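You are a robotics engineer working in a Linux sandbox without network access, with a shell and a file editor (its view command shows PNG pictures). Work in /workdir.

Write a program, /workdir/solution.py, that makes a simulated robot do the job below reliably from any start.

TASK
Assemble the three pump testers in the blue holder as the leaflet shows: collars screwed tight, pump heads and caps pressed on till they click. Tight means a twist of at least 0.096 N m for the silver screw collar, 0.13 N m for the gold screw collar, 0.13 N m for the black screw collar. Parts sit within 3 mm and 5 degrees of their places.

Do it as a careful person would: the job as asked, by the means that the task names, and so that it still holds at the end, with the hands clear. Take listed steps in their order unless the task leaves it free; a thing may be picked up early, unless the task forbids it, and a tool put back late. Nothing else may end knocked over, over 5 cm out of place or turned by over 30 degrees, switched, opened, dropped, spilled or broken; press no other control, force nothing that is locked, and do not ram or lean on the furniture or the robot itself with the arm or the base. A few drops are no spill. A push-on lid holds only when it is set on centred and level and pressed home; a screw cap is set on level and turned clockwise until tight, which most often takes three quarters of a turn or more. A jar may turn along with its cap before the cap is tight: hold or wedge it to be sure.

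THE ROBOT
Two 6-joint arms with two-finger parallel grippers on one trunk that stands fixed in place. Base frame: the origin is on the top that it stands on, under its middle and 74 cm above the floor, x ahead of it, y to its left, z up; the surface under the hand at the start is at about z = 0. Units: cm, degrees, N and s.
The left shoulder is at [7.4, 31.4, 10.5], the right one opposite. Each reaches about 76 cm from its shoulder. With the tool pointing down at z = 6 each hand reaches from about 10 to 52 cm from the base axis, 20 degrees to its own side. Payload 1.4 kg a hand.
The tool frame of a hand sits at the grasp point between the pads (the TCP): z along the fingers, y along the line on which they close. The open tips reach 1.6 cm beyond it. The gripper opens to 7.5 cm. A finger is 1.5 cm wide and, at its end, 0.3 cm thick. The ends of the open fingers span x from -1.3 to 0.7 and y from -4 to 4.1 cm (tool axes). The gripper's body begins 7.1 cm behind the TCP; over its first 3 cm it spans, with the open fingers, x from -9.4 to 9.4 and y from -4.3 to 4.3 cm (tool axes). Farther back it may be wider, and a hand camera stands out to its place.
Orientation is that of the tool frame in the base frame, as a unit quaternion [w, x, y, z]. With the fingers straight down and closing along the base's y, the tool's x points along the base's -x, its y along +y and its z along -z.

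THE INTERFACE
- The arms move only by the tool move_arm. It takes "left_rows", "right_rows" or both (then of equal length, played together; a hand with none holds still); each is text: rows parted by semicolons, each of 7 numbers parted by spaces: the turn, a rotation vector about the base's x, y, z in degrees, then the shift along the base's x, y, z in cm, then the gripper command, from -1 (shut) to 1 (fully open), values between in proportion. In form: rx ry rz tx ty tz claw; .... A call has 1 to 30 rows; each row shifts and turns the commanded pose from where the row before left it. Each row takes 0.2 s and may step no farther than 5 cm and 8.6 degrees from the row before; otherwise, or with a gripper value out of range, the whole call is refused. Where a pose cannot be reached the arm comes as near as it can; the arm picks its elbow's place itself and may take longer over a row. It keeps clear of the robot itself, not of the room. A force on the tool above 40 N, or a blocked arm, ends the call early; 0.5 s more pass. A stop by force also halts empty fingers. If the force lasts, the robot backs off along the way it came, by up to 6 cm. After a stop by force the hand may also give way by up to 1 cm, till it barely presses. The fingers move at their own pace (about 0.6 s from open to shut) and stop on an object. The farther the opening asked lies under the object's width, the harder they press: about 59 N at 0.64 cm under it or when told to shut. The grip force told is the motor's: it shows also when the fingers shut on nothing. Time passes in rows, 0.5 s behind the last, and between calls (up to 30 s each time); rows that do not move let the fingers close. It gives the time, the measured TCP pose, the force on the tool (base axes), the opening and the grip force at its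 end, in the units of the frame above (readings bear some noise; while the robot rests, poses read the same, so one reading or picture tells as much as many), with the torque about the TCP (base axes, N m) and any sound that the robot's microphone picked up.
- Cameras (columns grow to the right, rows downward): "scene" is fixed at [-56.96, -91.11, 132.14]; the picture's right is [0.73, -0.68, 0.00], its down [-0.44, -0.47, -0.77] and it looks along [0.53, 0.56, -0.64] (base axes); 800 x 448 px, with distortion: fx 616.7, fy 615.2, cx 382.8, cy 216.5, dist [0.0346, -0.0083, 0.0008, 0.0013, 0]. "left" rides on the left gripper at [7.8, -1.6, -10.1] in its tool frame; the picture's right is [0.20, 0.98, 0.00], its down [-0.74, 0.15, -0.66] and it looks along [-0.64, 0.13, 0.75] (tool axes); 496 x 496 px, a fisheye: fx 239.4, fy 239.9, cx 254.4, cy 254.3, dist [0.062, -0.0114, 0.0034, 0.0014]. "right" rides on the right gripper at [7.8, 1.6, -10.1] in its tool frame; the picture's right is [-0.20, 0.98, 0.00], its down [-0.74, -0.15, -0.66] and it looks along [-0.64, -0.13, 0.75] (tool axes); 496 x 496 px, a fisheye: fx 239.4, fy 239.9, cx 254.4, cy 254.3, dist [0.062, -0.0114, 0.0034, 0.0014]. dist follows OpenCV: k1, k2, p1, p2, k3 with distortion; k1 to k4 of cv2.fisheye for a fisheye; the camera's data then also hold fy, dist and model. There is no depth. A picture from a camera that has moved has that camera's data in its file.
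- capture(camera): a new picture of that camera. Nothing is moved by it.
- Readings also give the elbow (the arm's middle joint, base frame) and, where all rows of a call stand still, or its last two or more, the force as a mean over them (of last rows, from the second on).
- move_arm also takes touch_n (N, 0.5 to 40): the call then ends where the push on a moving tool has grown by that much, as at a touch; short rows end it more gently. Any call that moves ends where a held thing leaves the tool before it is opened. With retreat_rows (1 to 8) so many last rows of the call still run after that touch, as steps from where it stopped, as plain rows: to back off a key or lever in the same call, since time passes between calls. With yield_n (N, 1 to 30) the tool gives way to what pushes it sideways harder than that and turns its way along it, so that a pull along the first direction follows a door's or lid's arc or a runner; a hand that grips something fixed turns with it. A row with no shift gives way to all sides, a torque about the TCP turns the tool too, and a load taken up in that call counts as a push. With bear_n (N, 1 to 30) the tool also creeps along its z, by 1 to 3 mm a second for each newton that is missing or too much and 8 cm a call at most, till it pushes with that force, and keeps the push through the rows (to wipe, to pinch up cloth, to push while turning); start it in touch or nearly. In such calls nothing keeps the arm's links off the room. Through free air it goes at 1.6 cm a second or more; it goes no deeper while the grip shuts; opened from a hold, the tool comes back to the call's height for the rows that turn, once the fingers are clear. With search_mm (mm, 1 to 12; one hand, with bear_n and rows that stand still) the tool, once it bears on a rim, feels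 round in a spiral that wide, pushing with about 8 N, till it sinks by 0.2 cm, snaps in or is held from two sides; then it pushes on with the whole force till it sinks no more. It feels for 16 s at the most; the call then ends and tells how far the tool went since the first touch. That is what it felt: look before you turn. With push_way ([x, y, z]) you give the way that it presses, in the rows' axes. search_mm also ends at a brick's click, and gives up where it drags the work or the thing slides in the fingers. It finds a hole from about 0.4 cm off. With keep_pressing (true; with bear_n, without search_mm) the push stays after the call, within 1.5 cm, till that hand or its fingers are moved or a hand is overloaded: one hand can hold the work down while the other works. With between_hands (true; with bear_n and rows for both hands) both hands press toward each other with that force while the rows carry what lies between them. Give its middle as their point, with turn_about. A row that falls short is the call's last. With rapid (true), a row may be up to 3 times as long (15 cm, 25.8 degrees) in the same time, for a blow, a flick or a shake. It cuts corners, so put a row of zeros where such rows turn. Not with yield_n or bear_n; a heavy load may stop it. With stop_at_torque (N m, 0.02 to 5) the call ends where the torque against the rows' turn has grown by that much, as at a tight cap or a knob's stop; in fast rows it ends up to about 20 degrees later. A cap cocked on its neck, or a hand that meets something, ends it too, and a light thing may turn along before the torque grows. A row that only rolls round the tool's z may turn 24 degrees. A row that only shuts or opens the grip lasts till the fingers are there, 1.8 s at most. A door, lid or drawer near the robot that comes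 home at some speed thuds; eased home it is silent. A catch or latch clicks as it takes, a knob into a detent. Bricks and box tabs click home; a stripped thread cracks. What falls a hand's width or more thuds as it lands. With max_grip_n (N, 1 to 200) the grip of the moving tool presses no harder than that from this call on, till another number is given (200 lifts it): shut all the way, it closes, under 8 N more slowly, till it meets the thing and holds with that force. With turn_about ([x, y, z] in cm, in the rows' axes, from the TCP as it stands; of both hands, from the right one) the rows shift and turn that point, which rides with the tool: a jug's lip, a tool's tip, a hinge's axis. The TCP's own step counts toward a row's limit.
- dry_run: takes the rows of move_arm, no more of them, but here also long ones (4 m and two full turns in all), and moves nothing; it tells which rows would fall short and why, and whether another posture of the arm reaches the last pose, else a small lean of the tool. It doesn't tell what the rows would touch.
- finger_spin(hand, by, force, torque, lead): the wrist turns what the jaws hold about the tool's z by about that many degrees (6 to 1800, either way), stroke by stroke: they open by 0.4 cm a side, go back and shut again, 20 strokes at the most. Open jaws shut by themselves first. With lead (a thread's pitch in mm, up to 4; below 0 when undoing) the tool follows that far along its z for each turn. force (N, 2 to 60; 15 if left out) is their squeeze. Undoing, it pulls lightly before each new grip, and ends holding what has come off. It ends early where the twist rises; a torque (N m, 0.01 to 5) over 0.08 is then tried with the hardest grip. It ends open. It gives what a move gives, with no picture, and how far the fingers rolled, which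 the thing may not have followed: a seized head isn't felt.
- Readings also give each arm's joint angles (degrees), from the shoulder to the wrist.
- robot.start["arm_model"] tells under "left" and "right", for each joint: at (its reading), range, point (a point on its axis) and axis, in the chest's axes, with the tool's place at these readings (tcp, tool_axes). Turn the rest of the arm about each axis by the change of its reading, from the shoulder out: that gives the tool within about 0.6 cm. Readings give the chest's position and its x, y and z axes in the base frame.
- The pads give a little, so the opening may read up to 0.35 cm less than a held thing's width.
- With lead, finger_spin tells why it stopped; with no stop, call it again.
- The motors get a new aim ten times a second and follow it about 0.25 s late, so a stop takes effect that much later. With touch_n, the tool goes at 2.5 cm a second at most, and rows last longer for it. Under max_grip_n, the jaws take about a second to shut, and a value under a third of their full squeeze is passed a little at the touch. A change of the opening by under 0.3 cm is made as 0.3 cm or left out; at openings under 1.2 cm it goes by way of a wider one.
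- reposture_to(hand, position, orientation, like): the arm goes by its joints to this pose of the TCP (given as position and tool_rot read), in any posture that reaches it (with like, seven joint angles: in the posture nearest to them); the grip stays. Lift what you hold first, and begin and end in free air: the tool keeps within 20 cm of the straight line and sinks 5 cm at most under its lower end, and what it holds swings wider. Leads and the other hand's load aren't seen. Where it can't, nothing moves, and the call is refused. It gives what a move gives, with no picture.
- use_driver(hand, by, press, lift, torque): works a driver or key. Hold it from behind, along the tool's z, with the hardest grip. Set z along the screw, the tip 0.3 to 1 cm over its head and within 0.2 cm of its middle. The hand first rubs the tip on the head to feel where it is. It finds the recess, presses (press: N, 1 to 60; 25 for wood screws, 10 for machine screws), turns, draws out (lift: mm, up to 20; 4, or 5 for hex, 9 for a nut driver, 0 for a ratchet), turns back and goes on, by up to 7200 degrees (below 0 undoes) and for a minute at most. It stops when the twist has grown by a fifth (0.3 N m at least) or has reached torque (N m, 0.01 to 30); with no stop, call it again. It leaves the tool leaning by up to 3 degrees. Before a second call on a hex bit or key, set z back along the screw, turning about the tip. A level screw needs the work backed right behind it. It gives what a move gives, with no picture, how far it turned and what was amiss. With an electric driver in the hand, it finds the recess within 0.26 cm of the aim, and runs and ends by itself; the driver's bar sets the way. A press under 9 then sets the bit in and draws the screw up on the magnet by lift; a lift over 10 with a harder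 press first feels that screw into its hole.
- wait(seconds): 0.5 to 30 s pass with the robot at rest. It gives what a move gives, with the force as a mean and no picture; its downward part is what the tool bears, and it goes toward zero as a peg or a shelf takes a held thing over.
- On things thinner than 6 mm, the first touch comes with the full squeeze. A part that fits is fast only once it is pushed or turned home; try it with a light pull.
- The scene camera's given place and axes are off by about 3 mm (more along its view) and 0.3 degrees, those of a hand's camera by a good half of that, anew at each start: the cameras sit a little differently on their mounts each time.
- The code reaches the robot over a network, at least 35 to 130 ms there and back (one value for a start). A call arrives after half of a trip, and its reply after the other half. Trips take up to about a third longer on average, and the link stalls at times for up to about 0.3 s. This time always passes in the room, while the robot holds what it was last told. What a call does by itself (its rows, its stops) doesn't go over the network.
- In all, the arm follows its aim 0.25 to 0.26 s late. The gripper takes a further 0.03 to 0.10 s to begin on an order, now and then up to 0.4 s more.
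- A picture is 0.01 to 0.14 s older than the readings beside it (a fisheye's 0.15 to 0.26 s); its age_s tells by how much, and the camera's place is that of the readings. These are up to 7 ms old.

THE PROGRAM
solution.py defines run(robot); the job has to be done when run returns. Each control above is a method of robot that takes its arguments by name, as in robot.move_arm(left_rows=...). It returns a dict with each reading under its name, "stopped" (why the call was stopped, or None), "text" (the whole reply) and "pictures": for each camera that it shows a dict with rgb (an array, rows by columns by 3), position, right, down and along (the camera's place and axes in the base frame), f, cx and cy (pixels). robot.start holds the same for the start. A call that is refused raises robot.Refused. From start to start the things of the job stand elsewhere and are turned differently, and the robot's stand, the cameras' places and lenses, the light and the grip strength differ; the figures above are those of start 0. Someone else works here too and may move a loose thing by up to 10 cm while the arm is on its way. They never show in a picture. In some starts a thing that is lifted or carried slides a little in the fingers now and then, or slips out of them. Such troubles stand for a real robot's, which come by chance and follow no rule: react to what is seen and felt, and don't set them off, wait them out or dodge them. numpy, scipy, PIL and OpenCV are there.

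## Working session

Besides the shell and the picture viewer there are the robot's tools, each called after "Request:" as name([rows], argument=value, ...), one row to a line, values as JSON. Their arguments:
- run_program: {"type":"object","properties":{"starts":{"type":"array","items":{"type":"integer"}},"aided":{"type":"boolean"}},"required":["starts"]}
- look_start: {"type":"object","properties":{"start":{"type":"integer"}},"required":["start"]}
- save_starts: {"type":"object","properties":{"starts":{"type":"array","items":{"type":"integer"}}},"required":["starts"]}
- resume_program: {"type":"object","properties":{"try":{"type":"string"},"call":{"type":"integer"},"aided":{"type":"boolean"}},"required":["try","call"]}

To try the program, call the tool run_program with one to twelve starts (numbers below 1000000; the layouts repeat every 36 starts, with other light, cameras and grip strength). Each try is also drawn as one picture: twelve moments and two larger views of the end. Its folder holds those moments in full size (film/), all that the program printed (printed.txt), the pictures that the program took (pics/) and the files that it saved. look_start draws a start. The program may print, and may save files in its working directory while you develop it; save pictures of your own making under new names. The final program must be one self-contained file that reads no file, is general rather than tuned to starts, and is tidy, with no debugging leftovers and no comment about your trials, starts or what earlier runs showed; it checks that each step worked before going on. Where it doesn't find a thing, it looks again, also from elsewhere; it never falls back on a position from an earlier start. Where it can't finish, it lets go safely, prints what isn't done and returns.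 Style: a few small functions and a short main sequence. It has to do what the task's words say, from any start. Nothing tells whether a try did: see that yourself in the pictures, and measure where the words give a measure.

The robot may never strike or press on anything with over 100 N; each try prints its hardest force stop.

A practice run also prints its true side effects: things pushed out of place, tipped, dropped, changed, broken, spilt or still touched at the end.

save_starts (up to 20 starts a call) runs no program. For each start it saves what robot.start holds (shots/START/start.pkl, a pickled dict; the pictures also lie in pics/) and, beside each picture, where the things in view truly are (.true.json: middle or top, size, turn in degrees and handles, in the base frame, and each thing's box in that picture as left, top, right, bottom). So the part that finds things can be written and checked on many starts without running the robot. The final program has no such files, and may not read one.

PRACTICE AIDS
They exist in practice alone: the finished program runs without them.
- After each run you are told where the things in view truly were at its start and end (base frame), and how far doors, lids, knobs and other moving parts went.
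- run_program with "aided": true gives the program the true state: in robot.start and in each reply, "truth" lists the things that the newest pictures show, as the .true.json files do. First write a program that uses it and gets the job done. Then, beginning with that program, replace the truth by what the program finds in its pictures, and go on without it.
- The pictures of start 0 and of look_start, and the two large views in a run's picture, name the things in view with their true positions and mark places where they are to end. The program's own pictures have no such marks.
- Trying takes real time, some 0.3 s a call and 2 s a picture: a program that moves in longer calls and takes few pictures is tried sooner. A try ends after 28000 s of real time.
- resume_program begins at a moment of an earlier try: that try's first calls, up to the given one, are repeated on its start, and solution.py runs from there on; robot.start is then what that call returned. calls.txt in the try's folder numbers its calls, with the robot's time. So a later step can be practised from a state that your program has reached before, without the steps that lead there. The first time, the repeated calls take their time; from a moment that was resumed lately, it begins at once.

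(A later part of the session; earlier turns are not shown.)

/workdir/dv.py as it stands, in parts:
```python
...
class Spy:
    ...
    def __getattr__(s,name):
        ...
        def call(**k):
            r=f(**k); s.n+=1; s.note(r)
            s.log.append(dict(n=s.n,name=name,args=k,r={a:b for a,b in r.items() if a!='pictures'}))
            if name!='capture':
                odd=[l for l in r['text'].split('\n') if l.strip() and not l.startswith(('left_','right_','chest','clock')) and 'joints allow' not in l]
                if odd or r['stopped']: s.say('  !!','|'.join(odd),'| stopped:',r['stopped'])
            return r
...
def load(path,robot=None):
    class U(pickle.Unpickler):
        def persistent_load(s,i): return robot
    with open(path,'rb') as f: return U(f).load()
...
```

View /workdir/v/a.png

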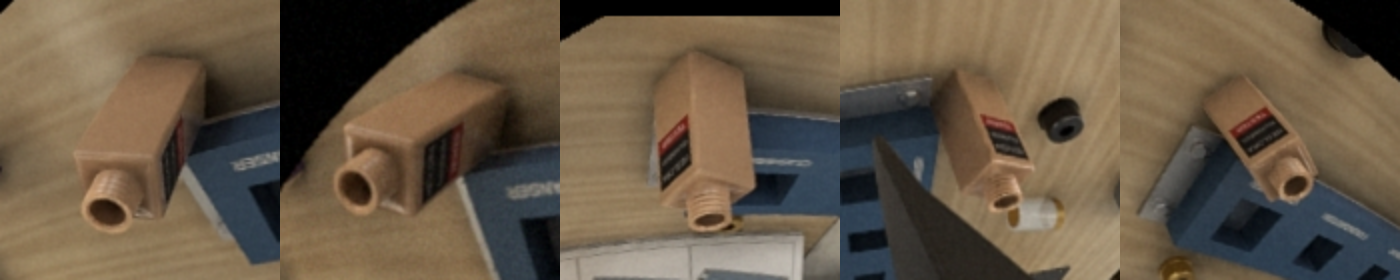

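```bash
cd /workdir && sed -i "s/and 'joints allow' not in l\]/and 'joints allow' not in l and not l.startswith('stops so far')]/" dv.py; grep -v "stops so far: 1, the hardest at 40 N | stopped: None" runs/027_start67/trace.txt | awk '/PICK foundation head/,/PICK cleanser head right/' | grep "PICK\|HOLD\|PECK\|stir\|lower peck\|lower ins\|push press\|!!\|DONE\|Trying" | sed 's/  */ /g' | cut -c1-170; python3 - <<'E'
import pickle
L=pickle.load(open('runs/027_start67/log.pkl','rb'))
for x in L:
    if 800<=x['n']<=822:
        t=x['r'].get('truth'); t=t['things'] if isinstance(t,dict) else t
        print(x['n'],x['name'],[(a['centre'],a['tilt']) for a in t or [] if a['name'] in('silver pump head','short dip tube pump')])
E
```

```text
[742 1230] PICK foundation head left at [35.75 67.02 0.8 ] grasp 0 pitch 15 spin 0 score 0.99 T-B [ 0.14 -0.05 0. ] tilt 0/0
[754 1255] HOLD foundation head held [ 0.18 -0.03 1.77] T-B [ 0.21 -0.06 -0.04] (along -0.21 across -0.06) tilt 0/0
[765 1274] lower peck -> 0.89 TRUE [-0.02 -0.32 0.8 ] tilt 1
[766 1278] stir [31.25 18.47 12.56] TRUE [-0.04 -0.22 0.8 ] tilt 1
[767 1282] stir [31.4 18.39 12.58] TRUE [-0.19 -0.05 0.8 ] tilt 1
[768 1285] stir [31.56 18.48 12.06] TRUE [-0.12 0.07 0.3 ] tilt 2
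[769 1287] lower peck -> 0.23 TRUE [-0.03 0.1 0.1 ] tilt 1
[769 1287] PECK foundation head gate 0.85 -> -0.62 True stirs 3 off along 0.18 across 0.18 TRUE [-0.03 0.1 0.1 ] tilt 1
[772 1290] lower insert -> 0.22 TRUE [-0.03 0.1 0.1 ] tilt 1
[773 1290] push press f 6 at [31.42 18.8 13.6 ] miss [ 0.11 -0.05 0.05] rot [-0.2 -0.3 -0.1] F [0.7 0.3 5.5] w 1.51 
[774 1291] push press f 9 at [31.41 18.81 13.57] miss [ 0.12 -0.06 0.04] rot [-0.31 -0.35 -0.08] F [ 0.6 -0.2 7.7] w 1.51 
[775 1292] push press f 12 at [31.41 18.85 13.53] miss [ 0.13 -0.1 0.03] rot [-0.27 -0.45 -0.19] F [-1.3 0.8 9.8] w 1.51 
[776 1293] !! heard: snap | stopped: None
[776 1293] push press f 15 at [31.42 18.89 13.42] miss [ 0.11 -0.15 0.12] rot [-0.4 -0.46 -0.24] F [ 1.1 -0.5 13.8] w 1.51 snap
[781 1298] DONE foundation head hops 0 time 68 T-B [0.1 0. 0. ] tilt 0/0
[781 1298] PICK serum head left at [17.5 32.77 0.8 ] grasp 0 pitch 10 spin 60 score 0.88 T-B [-0.01 0. 0. ] tilt 0/0
[789 1312] HOLD serum head held [ 0.07 -0.12 1.8 ] T-B [-0.43 -0.11 -0.06] (along 0.30 across 0.32) tilt 0/0
[801 1330] lower peck -> 0.46 TRUE [0.3 0.29 0.8 ] tilt 0
[802 1334] stir [31.4 26.8 11.12] TRUE [0.12 0.2 0.8 ] tilt 0
[803 1337] stir [31.42 26.74 11.11] TRUE [0.17 0.11 0.8 ] tilt 1
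[804 1341] stir [31.54 26.73 11.14] TRUE [0.09 0.06 0.8 ] tilt 0
[805 1344] stir [31.61 26.71 11.12] TRUE [0. 0.01 0.8 ] tilt 0
[805 1344] PECK serum head gate 0.85 -> -0.38 True stirs 4 off along -0.15 across -0.17 TRUE [0. 0.01 0.8 ] tilt 0
[808 1347] lower insert -> 0.47 TRUE [0.17 0.1 0.8 ] tilt 1
[809 1348] push press f 6 at [31.2 26.69 12.87] miss [0.16 0.02 0.04] rot [ 0. -0.2 0.29] F [0.6 1.4 5.7] w 1.36 
[810 1349] push press f 9 at [31.2 26.72 12.84] miss [ 0.15 -0.01 0.03] rot [ 0.01 -0.25 0.21] F [ 1.4 -0.1 9.7] w 1.36 
[811 1350] push press f 12 at [31.21 26.7 12.81] miss [0.14 0. 0.03] rot [-0.08 -0.22 0.3 ] F [ 0.1 0. 12.4] w 1.36 
[812 1350] push press f 15 at [31.21 26.69 12.78] miss [0.15 0.02 0.04] rot [-0.12 -0.28 0.36] F [ 0.9 0.7 15.9] w 1.36 
[813 1351] push press f 18 at [31.23 26.71 12.75] miss [ 0.13 -0.01 0.03] rot [-0.21 -0.25 0.35] F [-0.4 -0.6 16.9] w 1.36 
[814 1352] push press f 21 at [31.22 26.73 12.68] miss [ 0.14 -0.03 0.08] rot [-0.2 -0.51 0.18] F [-0.9 0. 20.2] w 1.36 
[815 1353] push press f 24 at [31.12 26.77 12.44] miss [ 0.26 -0.08 0.24] rot [-0.29 -0.97 0.23] F [-0.4 -0.5 23.4] w 1.36 
[816 1353] push press f 27 at [31.09 26.72 12.33] miss [ 0.29 -0.02 0.11] rot [-0.28 -1.04 0.36] F [ 1.6 -0.1 27.1] w 1.36 
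[817 1354] push press f 30 at [31.08 26.71 12.3 ] miss [ 0.3 -0.01 0.04] rot [-0.38 -1.01 0.44] F [ 0.5 0.2 29. ] w 1.36 
[818 1355] push press f 33 at [31.11 26.77 12.26] miss [ 0.26 -0.08 0.04] rot [-0.35 -0.85 0.26] F [-0.1 -0.3 32. ] w 1.36 
[819 1356] push press f 36 at [31.1 26.73 12.24] miss [ 0.27 -0.04 0.03] rot [-0.35 -0.79 0.36] F [-2.7 1.5 33. ] w 1.36 
[820 1356] push press f 39 at [31.07 26.73 12.18] miss [ 0.3 -0.04 0.07] rot [-0.45 -0.85 0.34] F [ 0.7 -0.9 34. ] w 1.39 
[821 1357] !! stops so far: 1, the hardest at 40 N|stopped in row 1 (left hand): the force on the tool passed its limit at 40 N (the readings are from after the stop); th
[821 1357] push press f 42 at [31.29 26.59 12.72] miss [ 0.04 0.13 -0.54] rot [0.35 0.32 0.33] F [-0.3 0. 1.9] w 1.36 
[821 1357] Trying again: the serum head does not click.
[836 1380] PICK serum head left at [26.37 49.7 0.8 ] grasp 0 pitch 15 spin 0 score 0.99 T-B [-0.29 -0.33 0. ] tilt 0/0
[845 1395] HOLD serum head held [ 0.13 -0.24 1.87] T-B [-0.24 -0.09 -0.04] (along 0.25 across -0.01) tilt 0/0
[860 1422] lower peck -> 0.72 TRUE [0.24 0.21 0.8 ] tilt 1
[861 1425] stir [31.46 26.86 11.34] TRUE [0.01 0.23 0.8 ] tilt 1
[862 1429] stir [31.54 26.84 11.32] TRUE [-0.07 0.27 0.8 ] tilt 1
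[863 1432] stir [31.62 26.75 10.87] TRUE [-0.21 0.23 0.3 ] tilt 1
[864 1434] lower peck -> 0.04 TRUE [-0.12 0.19 0.1 ] tilt 1
[864 1434] PECK serum head gate 0.85 -> -0.81 True stirs 3 off along -0.12 across -0.03 TRUE [-0.12 0.19 0.1 ] tilt 1
[867 1437] lower insert -> 0.03 TRUE [-0.12 0.19 0.1 ] tilt 1
[868 1438] push press f 6 at [31.34 27.06 12.44] miss [0.11 0.09 0.04] rot [ 0.17 -0.75 0.05] F [1.1 0.8 5.5] w 1.39 
[869 1439] push press f 9 at [31.29 27.05 12.41] miss [0.17 0.1 0.03] rot [ 0.12 -0.91 0.11] F [-0.2 1.7 8.8] w 1.39 
[870 1440] push press f 12 at [31.28 27.06 12.37] miss [0.18 0.09 0.04] rot [ 0.05 -0.9 0.12] F [ 1.9 0.8 13.4] w 1.39 
[871 1440] push press f 15 at [31.25 27.06 12.25] miss [0.22 0.08 0.12] rot [ 0.04 -1.04 0.12] F [ 2.4 -0.2 15.7] w 1.39 snap
[876 1445] DONE serum head hops 0 time 65 T-B [-0. 0. 0.] tilt 0/0
[876 1445] PICK cleanser head right at [12.5 27.02 0.8 ] grasp 0 pitch 45 spin 135 score 0.24 T-B [ 0.09 -0.05 0. ] tilt 0/0
800 move_arm [([31.6, 26.5, 6.5], 0), ([31.2, 26.6, 12.2], 0)]
801 move_arm [([31.6, 26.5, 6.4], 0), ([31.2, 26.6, 12.2], 0)]
802 move_arm [([31.7, 26.5, 6.5], 1), ([31.4, 26.6, 12.2], 0)]
803 move_arm [([31.7, 26.5, 6.5], 0), ([31.4, 26.5, 12.2], 1)]
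804 move_arm [([31.7, 26.5, 6.5], 1), ([31.5, 26.5, 12.2], 0)]
805 move_arm [([31.7, 26.5, 6.5], 1), ([31.6, 26.5, 12.2], 0)]
806 wait [([31.7, 26.5, 6.5], 1), ([31.5, 26.5, 12.2], 0)]
807 capture [([31.7, 26.5, 6.5], 1), ([31.5, 26.5, 12.2], 0)]
808 move_arm [([31.7, 26.5, 6.4], 0), ([31.4, 26.5, 12.2], 1)]
809 move_arm [([31.7, 26.5, 6.4], 0), ([31.4, 26.5, 12.2], 1)]
810 move_arm [([31.7, 26.5, 6.4], 0), ([31.4, 26.5, 12.2], 1)]
811 move_arm [([31.7, 26.5, 6.4], 0), ([31.4, 26.5, 12.2], 1)]
812 move_arm [([31.7, 26.5, 6.4], 1), ([31.5, 26.5, 12.2], 1)]
813 move_arm [([31.7, 26.5, 6.4], 1), ([31.5, 26.5, 12.2], 1)]
814 move_arm [([31.7, 26.5, 6.4], 1), ([31.5, 26.5, 12.2], 1)]
815 move_arm [([31.7, 26.5, 6.4], 1), ([31.5, 26.5, 12.2], 1)]
816 move_arm [([31.7, 26.5, 6.4], 1), ([31.5, 26.5, 12.2], 1)]
817 move_arm [([31.7, 26.5, 6.4], 1), ([31.5, 26.5, 12.2], 1)]
818 move_arm [([31.7, 26.5, 6.4], 1), ([31.5, 26.5, 12.1], 1)]
819 move_arm [([31.7, 26.5, 6.4], 1), ([31.5, 26.5, 12.1], 2)]
820 move_arm [([31.7, 26.5, 6.4], 1), ([31.5, 26.5, 12.1], 4)]
821 move_arm [([31.7, 26.5, 6.5], 0), ([31.5, 26.4, 12.1], 6)]
822 move_arm [([31.6, 26.4, 6.5], 1), ([31.5, 26.4, 11.8], 6)]
```

```bash
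cd /workdir; ls; wc -l src/*.py; cat src/a_base.py
```

```text
__pycache__
a.txt
aid.py
b.txt
build.sh
cal1.py
cell0.pkl
cell19.pkl
cell33.pkl
cell6.pkl
cell8.pkl
cell8r.pkl
cells
core.py
crop.py
db.py
dev.py
dev_solution.py
dv.py
edges.pkl
fake.py
geo.py
hold.py
j1.py
j2.py
j3.py
j4.py
j5.py
k1.py
k2.py
k3.py
k4.py
k5.py
k6.py
k7.py
k8.py
k9.py
kin.py
m1.py
m2.py
m3.py
m4.py
mkviews.py
mont.py
o1.txt
o2.txt
ov.py
pics
plotl.py
poses.pkl
poses2.pkl
runs
shots
shotsdb.py
solution.py
src
src_old1
src_old2
src_old3
src_old4
start0
t1.py
t2.py
t3.py
t4.py
t5.py
t6.py
t7.py
t8.py
t9.py
tr.py
truth.py
u1.py
u10.py
u11.py
u12.py
u13.py
u2.py
u3.py
u4.py
u5.py
u6.py
u7.py
u8.py
u9.py
v
views.pkl
w1.py
w10.pkl
w10.py
w11.py
w12.py
w13.py
w14.py
w15.py
w2.py
w3.py
w4.py
w5.py
w6.py
w7.py
w8.py
w9.py
xp.py
z1.py
z10.py
z2.py
z3.py
z4.py
z5.pkl
z5.py
z6.py
z7.py
z8.py
z9.py
  311 src/a_base.py
  279 src/b_arm.py
  336 src/c_cell.py
  171 src/d_parts.py
  198 src/e_sight.py
  141 src/f_plan.py
  272 src/g_skills.py
  113 src/h_main.py
 1821 total
"""Assemble the three pump testers in the blue holder, step by step as the leaflet shows.

Both arms first calibrate themselves by looking at the holder. The loose parts are found with
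the hand cameras, looked at again just before each grasp, and checked after each step.
Units: cm, radians, N. Joint angles follow the right arm's sign convention for both arms.
"""
from dataclasses import dataclass, field
from itertools import combinations, islice, product

import cv2
import numpy as np
from scipy.ndimage import maximum_filter
from scipy.optimize import linear_sum_assignment
from scipy.sparse.csgraph import dijkstra
from scipy.spatial.transform import Rotation

DEG = np.pi / 180
UP = np.array([0.0, 0.0, 1.0])
RANDOM = np.random.default_rng(0)


class Trouble(Exception):
    """A step did not work out."""


class Hopeless(Exception):
    """There is no use in trying again."""


# ---------------------------------------------------------------- geometry

def turn(axis, angle):
    """Rotation matrices about the coordinate axis 0, 1 or 2."""
    angle = np.asarray(angle, float)
    i, j = (axis + 1) % 3, (axis + 2) % 3
    R = np.zeros(angle.shape + (3, 3))
    R[..., axis, axis] = 1
    R[..., i, i] = R[..., j, j] = np.cos(angle)
    R[..., j, i], R[..., i, j] = np.sin(angle), -np.sin(angle)
    return R


def exp(vector):
    return Rotation.from_rotvec(vector).as_matrix()


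def log(R):
    return Rotation.from_matrix(R).as_rotvec()


def norm(v):
    return np.linalg.norm(v, axis=-1)


def unit(v):
    return v / np.maximum(norm(v), 1e-12)[..., None]


def vec(*values):
    return np.array(values, float)


def sideways(shift):
    """A shift as a motion (shift, turn)."""
    return np.r_[shift, 0, 0, 0]


def grid(*axes):
    return np.array(list(product(*axes)), float)


def solve(residual, x, sigma, centre=None, robust=None, rounds=4):
    """Gauss-Newton with a Gaussian prior and Cauchy weights; gives x and its information."""
    centre = x if centre is None else centre
    for _ in range(rounds):
        r = residual(x)
        J = np.array([(residual(x + step) - r) * 1e3 for step in np.diag(sigma) * 1e-3]).T
        weight = 1 / (1 + (r / robust) ** 2) if robust else np.ones(len(r))
        H = (J.T * weight) @ J + np.eye(len(x))
        x = x - sigma * np.linalg.solve(H, J.T @ (weight * r) + (x - centre) / sigma)
    return x, H / np.outer(sigma, sigma)


# ---------------------------------------------------------------- kinematics

SIDE = {"left": 1, "right": -1}
DOWN = np.diag([-1.0, 1.0, -1.0])
LOWEST = vec(-140, -80, 12, -85, 22, -118) * DEG
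HIGHEST = vec(140, 110, 168, 88, 158, 118) * DEG
UPPER_ARM, FOREARM, WRIST, TOOL = 26.4, vec(24.5, 0, 6), 7.4, vec(4.4, 0, 16.626)


def links(shoulder, q):
    """Origins and axes of the six links; the last are those of the tool."""
    q1, q2, q3, q4, q5, q6 = np.moveaxis(q, -1, 0)
    R1 = turn(2, q1)
    R2, R3, R4 = (R1 @ turn(1, a) for a in (q2, q2 + q3 - np.pi / 2, q2 + q3 + q4 - np.pi))
    R5 = R4 @ turn(0, np.pi / 2 - q5)
    R6 = R5 @ DOWN @ turn(2, q6)
    steps = [np.broadcast_to(shoulder, R1.shape[:-1]), R1 @ vec(2, 0, 0),
             R2 @ UP * UPPER_ARM, R3 @ FOREARM, -R4 @ UP * WRIST, R6 @ TOOL]
    return np.cumsum(steps, axis=0), [R1, R2, R3, R4, R5, R6]


def forward(shoulder, q):
    P, R = links(shoulder, q)
    return P[5], R[5]


def inverse(shoulder, p, R):
    """Joint angles for tool poses; NaN where the arm is too short."""
    w = p - R @ TOOL - shoulder
    q1 = np.arctan2(w[..., 1], w[..., 0])
    local = turn(2, -q1) @ R
    pitch = np.arctan2(-local[..., 0, 2], -local[..., 2, 2])
    q5 = np.arccos(np.clip(local[..., 1, 2], -1, 1))
    rest = DOWN @ turn(0, q5 - np.pi / 2) @ turn(1, -pitch) @ local
    out = np.hypot(w[..., 0], w[..., 1]) - 2 + WRIST * np.sin(pitch)
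    up = w[..., 2] + WRIST * np.cos(pitch)
    a, b = UPPER_ARM, norm(FOREARM)
    with np.errstate(invalid="ignore"):
        bend = np.arccos((out ** 2 + up ** 2 - a * a - b * b) / (2 * a * b))
    q2 = np.arctan2(out, up) - np.arctan2(b * np.sin(bend), a + b * np.cos(bend))
    q3 = bend + np.arctan2(FOREARM[2], FOREARM[0])
    q6 = np.arctan2(rest[..., 1, 0], rest[..., 0, 0])
    return np.stack([q1, q2, q3, pitch + np.pi - q2 - q3, q5, q6], -1)


def jacobian(q, point=np.zeros(3)):
    """How a point of the tool shifts, and how the tool turns, with each joint."""
    P, R = links(np.zeros(3), q)
    axes = np.array([UP, R[1][:, 1], R[1][:, 1], R[1][:, 1], -R[3][:, 0], R[5][:, 2]])
    return np.vstack([np.cross(axes, P[5] + R[5] @ point - P[[0, 1, 2, 3, 4, 4]]).T, axes.T])


def gravity(q):
    """Rough torques of the arm's weight on its four middle joints (N m)."""
    P, R = links(np.zeros(3), q)
    masses = [(1.5, (P[1] + P[2]) / 2), (1.0, (P[2] + P[3]) / 2), (0.8, P[4] + R[3] @ vec(3, 0, 1)),
              (0.55, P[4] + R[5] @ vec(0.5, 0, 7))]
    axes = [R[0][..., 1]] * 3 + [-R[3][..., 0]]
    moments = [sum(0.098 * m * (at - P[j + 1]) for m, at in masses[j:]) for j in range(4)]
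    return np.stack([(np.cross(UP, moment) * axis).sum(-1) for moment, axis in zip(moments, axes)], -1)


def attitude(yaw, tilt):
    """Tool axes with the fingers closing level, tilted from straight down toward `yaw`."""
    return turn(2, yaw) @ turn(1, -np.asarray(tilt)) @ DOWN


# ---------------------------------------------------------------- collision model

FINGER = np.array([(x, y, z, r) for z, y, r, xs in (
    (1.35, 0.15, 0.27, (-0.35, 0.4)), (0.5, 0.25, 0.45, (-0.9, 0.3)), (-0.6, 0.3, 0.5, (-1.7, -0.7, 0.3)),
    (-2, 0.6, 0.8, (-2.5, -1.3, 0)), (-3.7, 0.9, 1.15, (-3.6, -1.9, -0.2)),
    (-5.7, 1.2, 1.6, (-5.4, -3, -0.5)), (-6.9, 1.2, 1.4, (-8,))) for x in xs])
PALM = np.array([(x, y, -8.4, 2.2) for x in (-7.4, -4.4, -1.2) for y in (-2.6, 0, 2.6)]
                + [(-4.4, 0, z, 3.2) for z in (-12, -15.5)])
BOOM = np.array([(1.5, -0.7, -12.6, 1.2), (5, -1.2, -12.5, 1.2), (8.4, -1.6, -10.8, 1.7), (10.3, -1.6, -12.3, 2.1)])
LIMBS = {1: [(0, 0, z, 4.6) for z in (9, 15, 21, 26.4)], 2: [(x, 0, 6, 4.2) for x in (4, 10, 16, 21)],
         3: [(0, 0, 0, 4.5), (3.5, 0, -2.5, 3.5), (4.5, 0, -7.4, 3.5), (7.3, 0, -7.4, 3.6)]}


def hand_balls(side, opening):
    finger = FINGER + vec(0, opening / 2, 0, 0)
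    return np.vstack([BOOM * vec(1, side, 1, 1), finger, finger * vec(1, -1, 1, 1), PALM])


def arm_balls(shoulder, q, hand):
    """Centres (n, balls, 3) and radii of the balls that cover the limbs and then the hand."""
    P, R = links(shoulder, q)
    sets = [(k, np.array(balls)) for k, balls in LIMBS.items()] + [(5, hand)]
    centres = [P[k][:, None] + balls[:, :3] @ R[k].transpose(0, 2, 1) for k, balls in sets]
    return np.concatenate(centres, 1), np.concatenate([balls[:, 3] for _, balls in sets])


@dataclass
class Solid:
    """A box whose upright edges are rounded by `radius`; with no width it is a cylinder."""
    centre: np.ndarray
    half: np.ndarray
    radius: float = 0.0
    R: np.ndarray = field(default_factory=lambda: np.eye(3))

    def distance(self, points):
        d = np.abs((points - self.centre) @ self.R) - self.half
        flat = np.hypot(np.maximum(d[..., 0], 0), np.maximum(d[..., 1], 0)) - self.radius
        return np.hypot(np.maximum(flat, 0), np.maximum(d[..., 2], 0))

    def moved(self, p, R):
        return Solid(p + R @ self.centre, self.half, self.radius, R @ self.R)


def box(low, high):
    return Solid(np.add(low, high) / 2, np.subtract(high, low) / 2)


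def post(x, y, radius, top, foot=0.0):
    return Solid(vec(x, y, (foot + top) / 2), vec(0, 0, (top - foot) / 2), radius)


def clearance(shoulder, q, hand, solids):
    """How far the arm stays from the solids, the table and itself, at each posture."""
    centres, radii = arm_balls(shoulder, q, hand)
    limbs = sum(map(len, LIMBS.values()))
    free = ((centres[..., 2] - radii) * np.where(radii < 0.5, 5, 1.4)).min(1)
    column = post(*shoulder[:2], 5, 14)
    free = np.minimum(free, (column.distance(centres[:, limbs:]) - radii[limbs:]).min(1))
    between = norm(centres[:, limbs + 2:, None][:, ::2] - centres[:, None, :8])
    free = np.minimum(free, 1 + 2 * (between - radii[limbs + 2::2, None] - radii[:8]).min((1, 2)))
    low, high = centres.min((0, 1)) - 8, centres.max((0, 1)) + 8
    for solid in solids:
        if norm(solid.centre - np.clip(solid.centre, low, high)) < norm(solid.half) + solid.radius:
            free = np.minimum(free, (solid.distance(centres) - radii).min(1))
    return free


# What an arm's controller keeps its hand out of: its foot, its shoulder and its upper arm, each in its own frame.
OWN_BODY = (Solid(vec(-0.3, 0, -10.5), vec(0.7, 8.4, 5.4), 3.1), Solid(vec(1, 0, -0.3), vec(1.8, 0.6, 3), 3.6),
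            Solid(vec(-2.3, 0, 11.6), vec(0, 2.7, 17), 4.3))


def own_room(motors, hand):
    P, R = links(np.zeros(3), motors)
    centres = P[5][:, None] + hand[:, :3] @ R[5].transpose(0, 2, 1)
    local = centres, centres @ R[0], (centres - P[1][:, None]) @ R[1]
    return np.min([(solid.distance(x) - hand[:, 3]).min(1) for solid, x in zip(OWN_BODY, local)], 0)


ROBOT_SOLIDS = [post(0, 0, 5.3, 11), Solid(vec(-7.5, 0, 33), vec(0, 0, 25), 4, turn(1, -0.32)),
                box((2.4, 20, 0), (9.6, 40, 0.5)), box((2.4, -40, 0), (9.6, -20, 0.5))]


# ---------------------------------------------------------------- cameras

class View:
    """A hand camera's picture with its fisheye lens and the pose (R, t) from which it was taken."""

    def __init__(self, picture):
        self.rgb = np.asarray(picture["rgb"], np.float32)
        self.R = np.array([picture[key] for key in ("right", "down", "along")]).T
        self.t = np.array(picture["position"], float)
        self.focal, self.middle = vec(picture["f"], picture["fy"]), vec(picture["cx"], picture["cy"])
        self.bend, self.field, self.wood = [*picture["dist"][3::-1], 1], None, None

    def lens(self, X):
        """Pixels of points in the camera's own frame."""
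        r = np.hypot(X[..., 0], X[..., 1]) + 1e-9
        angle = np.arctan2(r, X[..., 2])
        return X[..., :2] * (angle * np.polyval(self.bend, angle * angle) / r)[..., None] * self.focal + self.middle

    def project(self, points):
        return self.lens((points - self.t) @ self.R)

    def rays(self, pixels):
        """Directions of pixels in the camera's own frame."""
        flat = (pixels - self.middle) / self.focal
        angle = bent = norm(flat)
        for _ in range(10):
            angle = bent / np.polyval(self.bend, angle * angle)
        return np.concatenate([unit(flat) * np.sin(angle)[..., None], np.cos(angle)[..., None]], -1)


def sample(image, pixels):
    """Values of an image at pixels of any shape; zero outside."""
    flat = pixels.reshape(-1, 2).astype(np.float32)
    padded = np.resize(flat, (len(flat) // 1024 + 1, 1024, 2))
    values = cv2.remap(image, padded, None, cv2.INTER_LINEAR)
    return values.reshape(-1, *image.shape[2:])[:len(flat)].reshape(*pixels.shape[:-1], *image.shape[2:])


def blueness(rgb):
    return (rgb[..., 2] - rgb[..., 0]) / (rgb[..., 2] + rgb[..., 0] + 12)


def outline(corners, counts, inward=1):
    """Edge marks round a flat polygon: rows of (point, direction along, direction to the inside)."""
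    corners = np.array(corners, float)
    normal = unit(np.cross(corners[1] - corners[0], corners[2] - corners[1]))
    marks = []
    for a, b, n in zip(corners, np.roll(corners, -1, 0), counts):
        along = unit(b - a)
        marks += [(a + (b - a) * (i + 1) / (n + 1), along, inward * np.cross(normal, along)) for i in range(n)]
    return np.array(marks)


def rectangle(x0, x1, y0, y1, z):
    return [(x0, y0, z), (x1, y0, z), (x1, y1, z), (x0, y1, z)]


def edge_normals(view, marks):
    """Pixels of edge marks (in the camera's frame) and the image normals that point inside."""
    at = view.lens(marks[:, 0])
    along, inside = (view.lens(marks[:, 0] + 0.01 * marks[:, i]) - at for i in (1, 2))
    normal = unit(along[:, ::-1] * vec(-1, 1))
    return at, normal * np.where((normal * inside).sum(1) < 0, -1, 1)[:, None]


def profiles(image, at, normal, reach):
    """Image values along the normals, in quarter pixels from -reach - 2 to reach + 2."""
    steps = np.arange(-reach - 2, reach + 2.01, 0.25)
    line = at[:, None] + steps[:, None] * normal[:, None]
    return np.mean([sample(image, line + k * (normal[:, ::-1] * vec(-1, 1))[:, None]) for k in (-0.8, 0, 0.8)], 0)


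def steepest(strength, reach):
    """Place (pixels along the normal) and height of the peak of each row of edge strengths."""
    k = np.clip(strength.argmax(1), 1, strength.shape[1] - 2)
    a, b, c = (strength[np.arange(len(k)), k + i] for i in (-1, 0, 1))
    offset = (k + np.clip(0.5 * (a - c) / (a - 2 * b + c - 1e-6), -1, 1)) / 4 - reach
    return offset, np.where(np.abs(offset) < reach - 0.3, b, 0)
```

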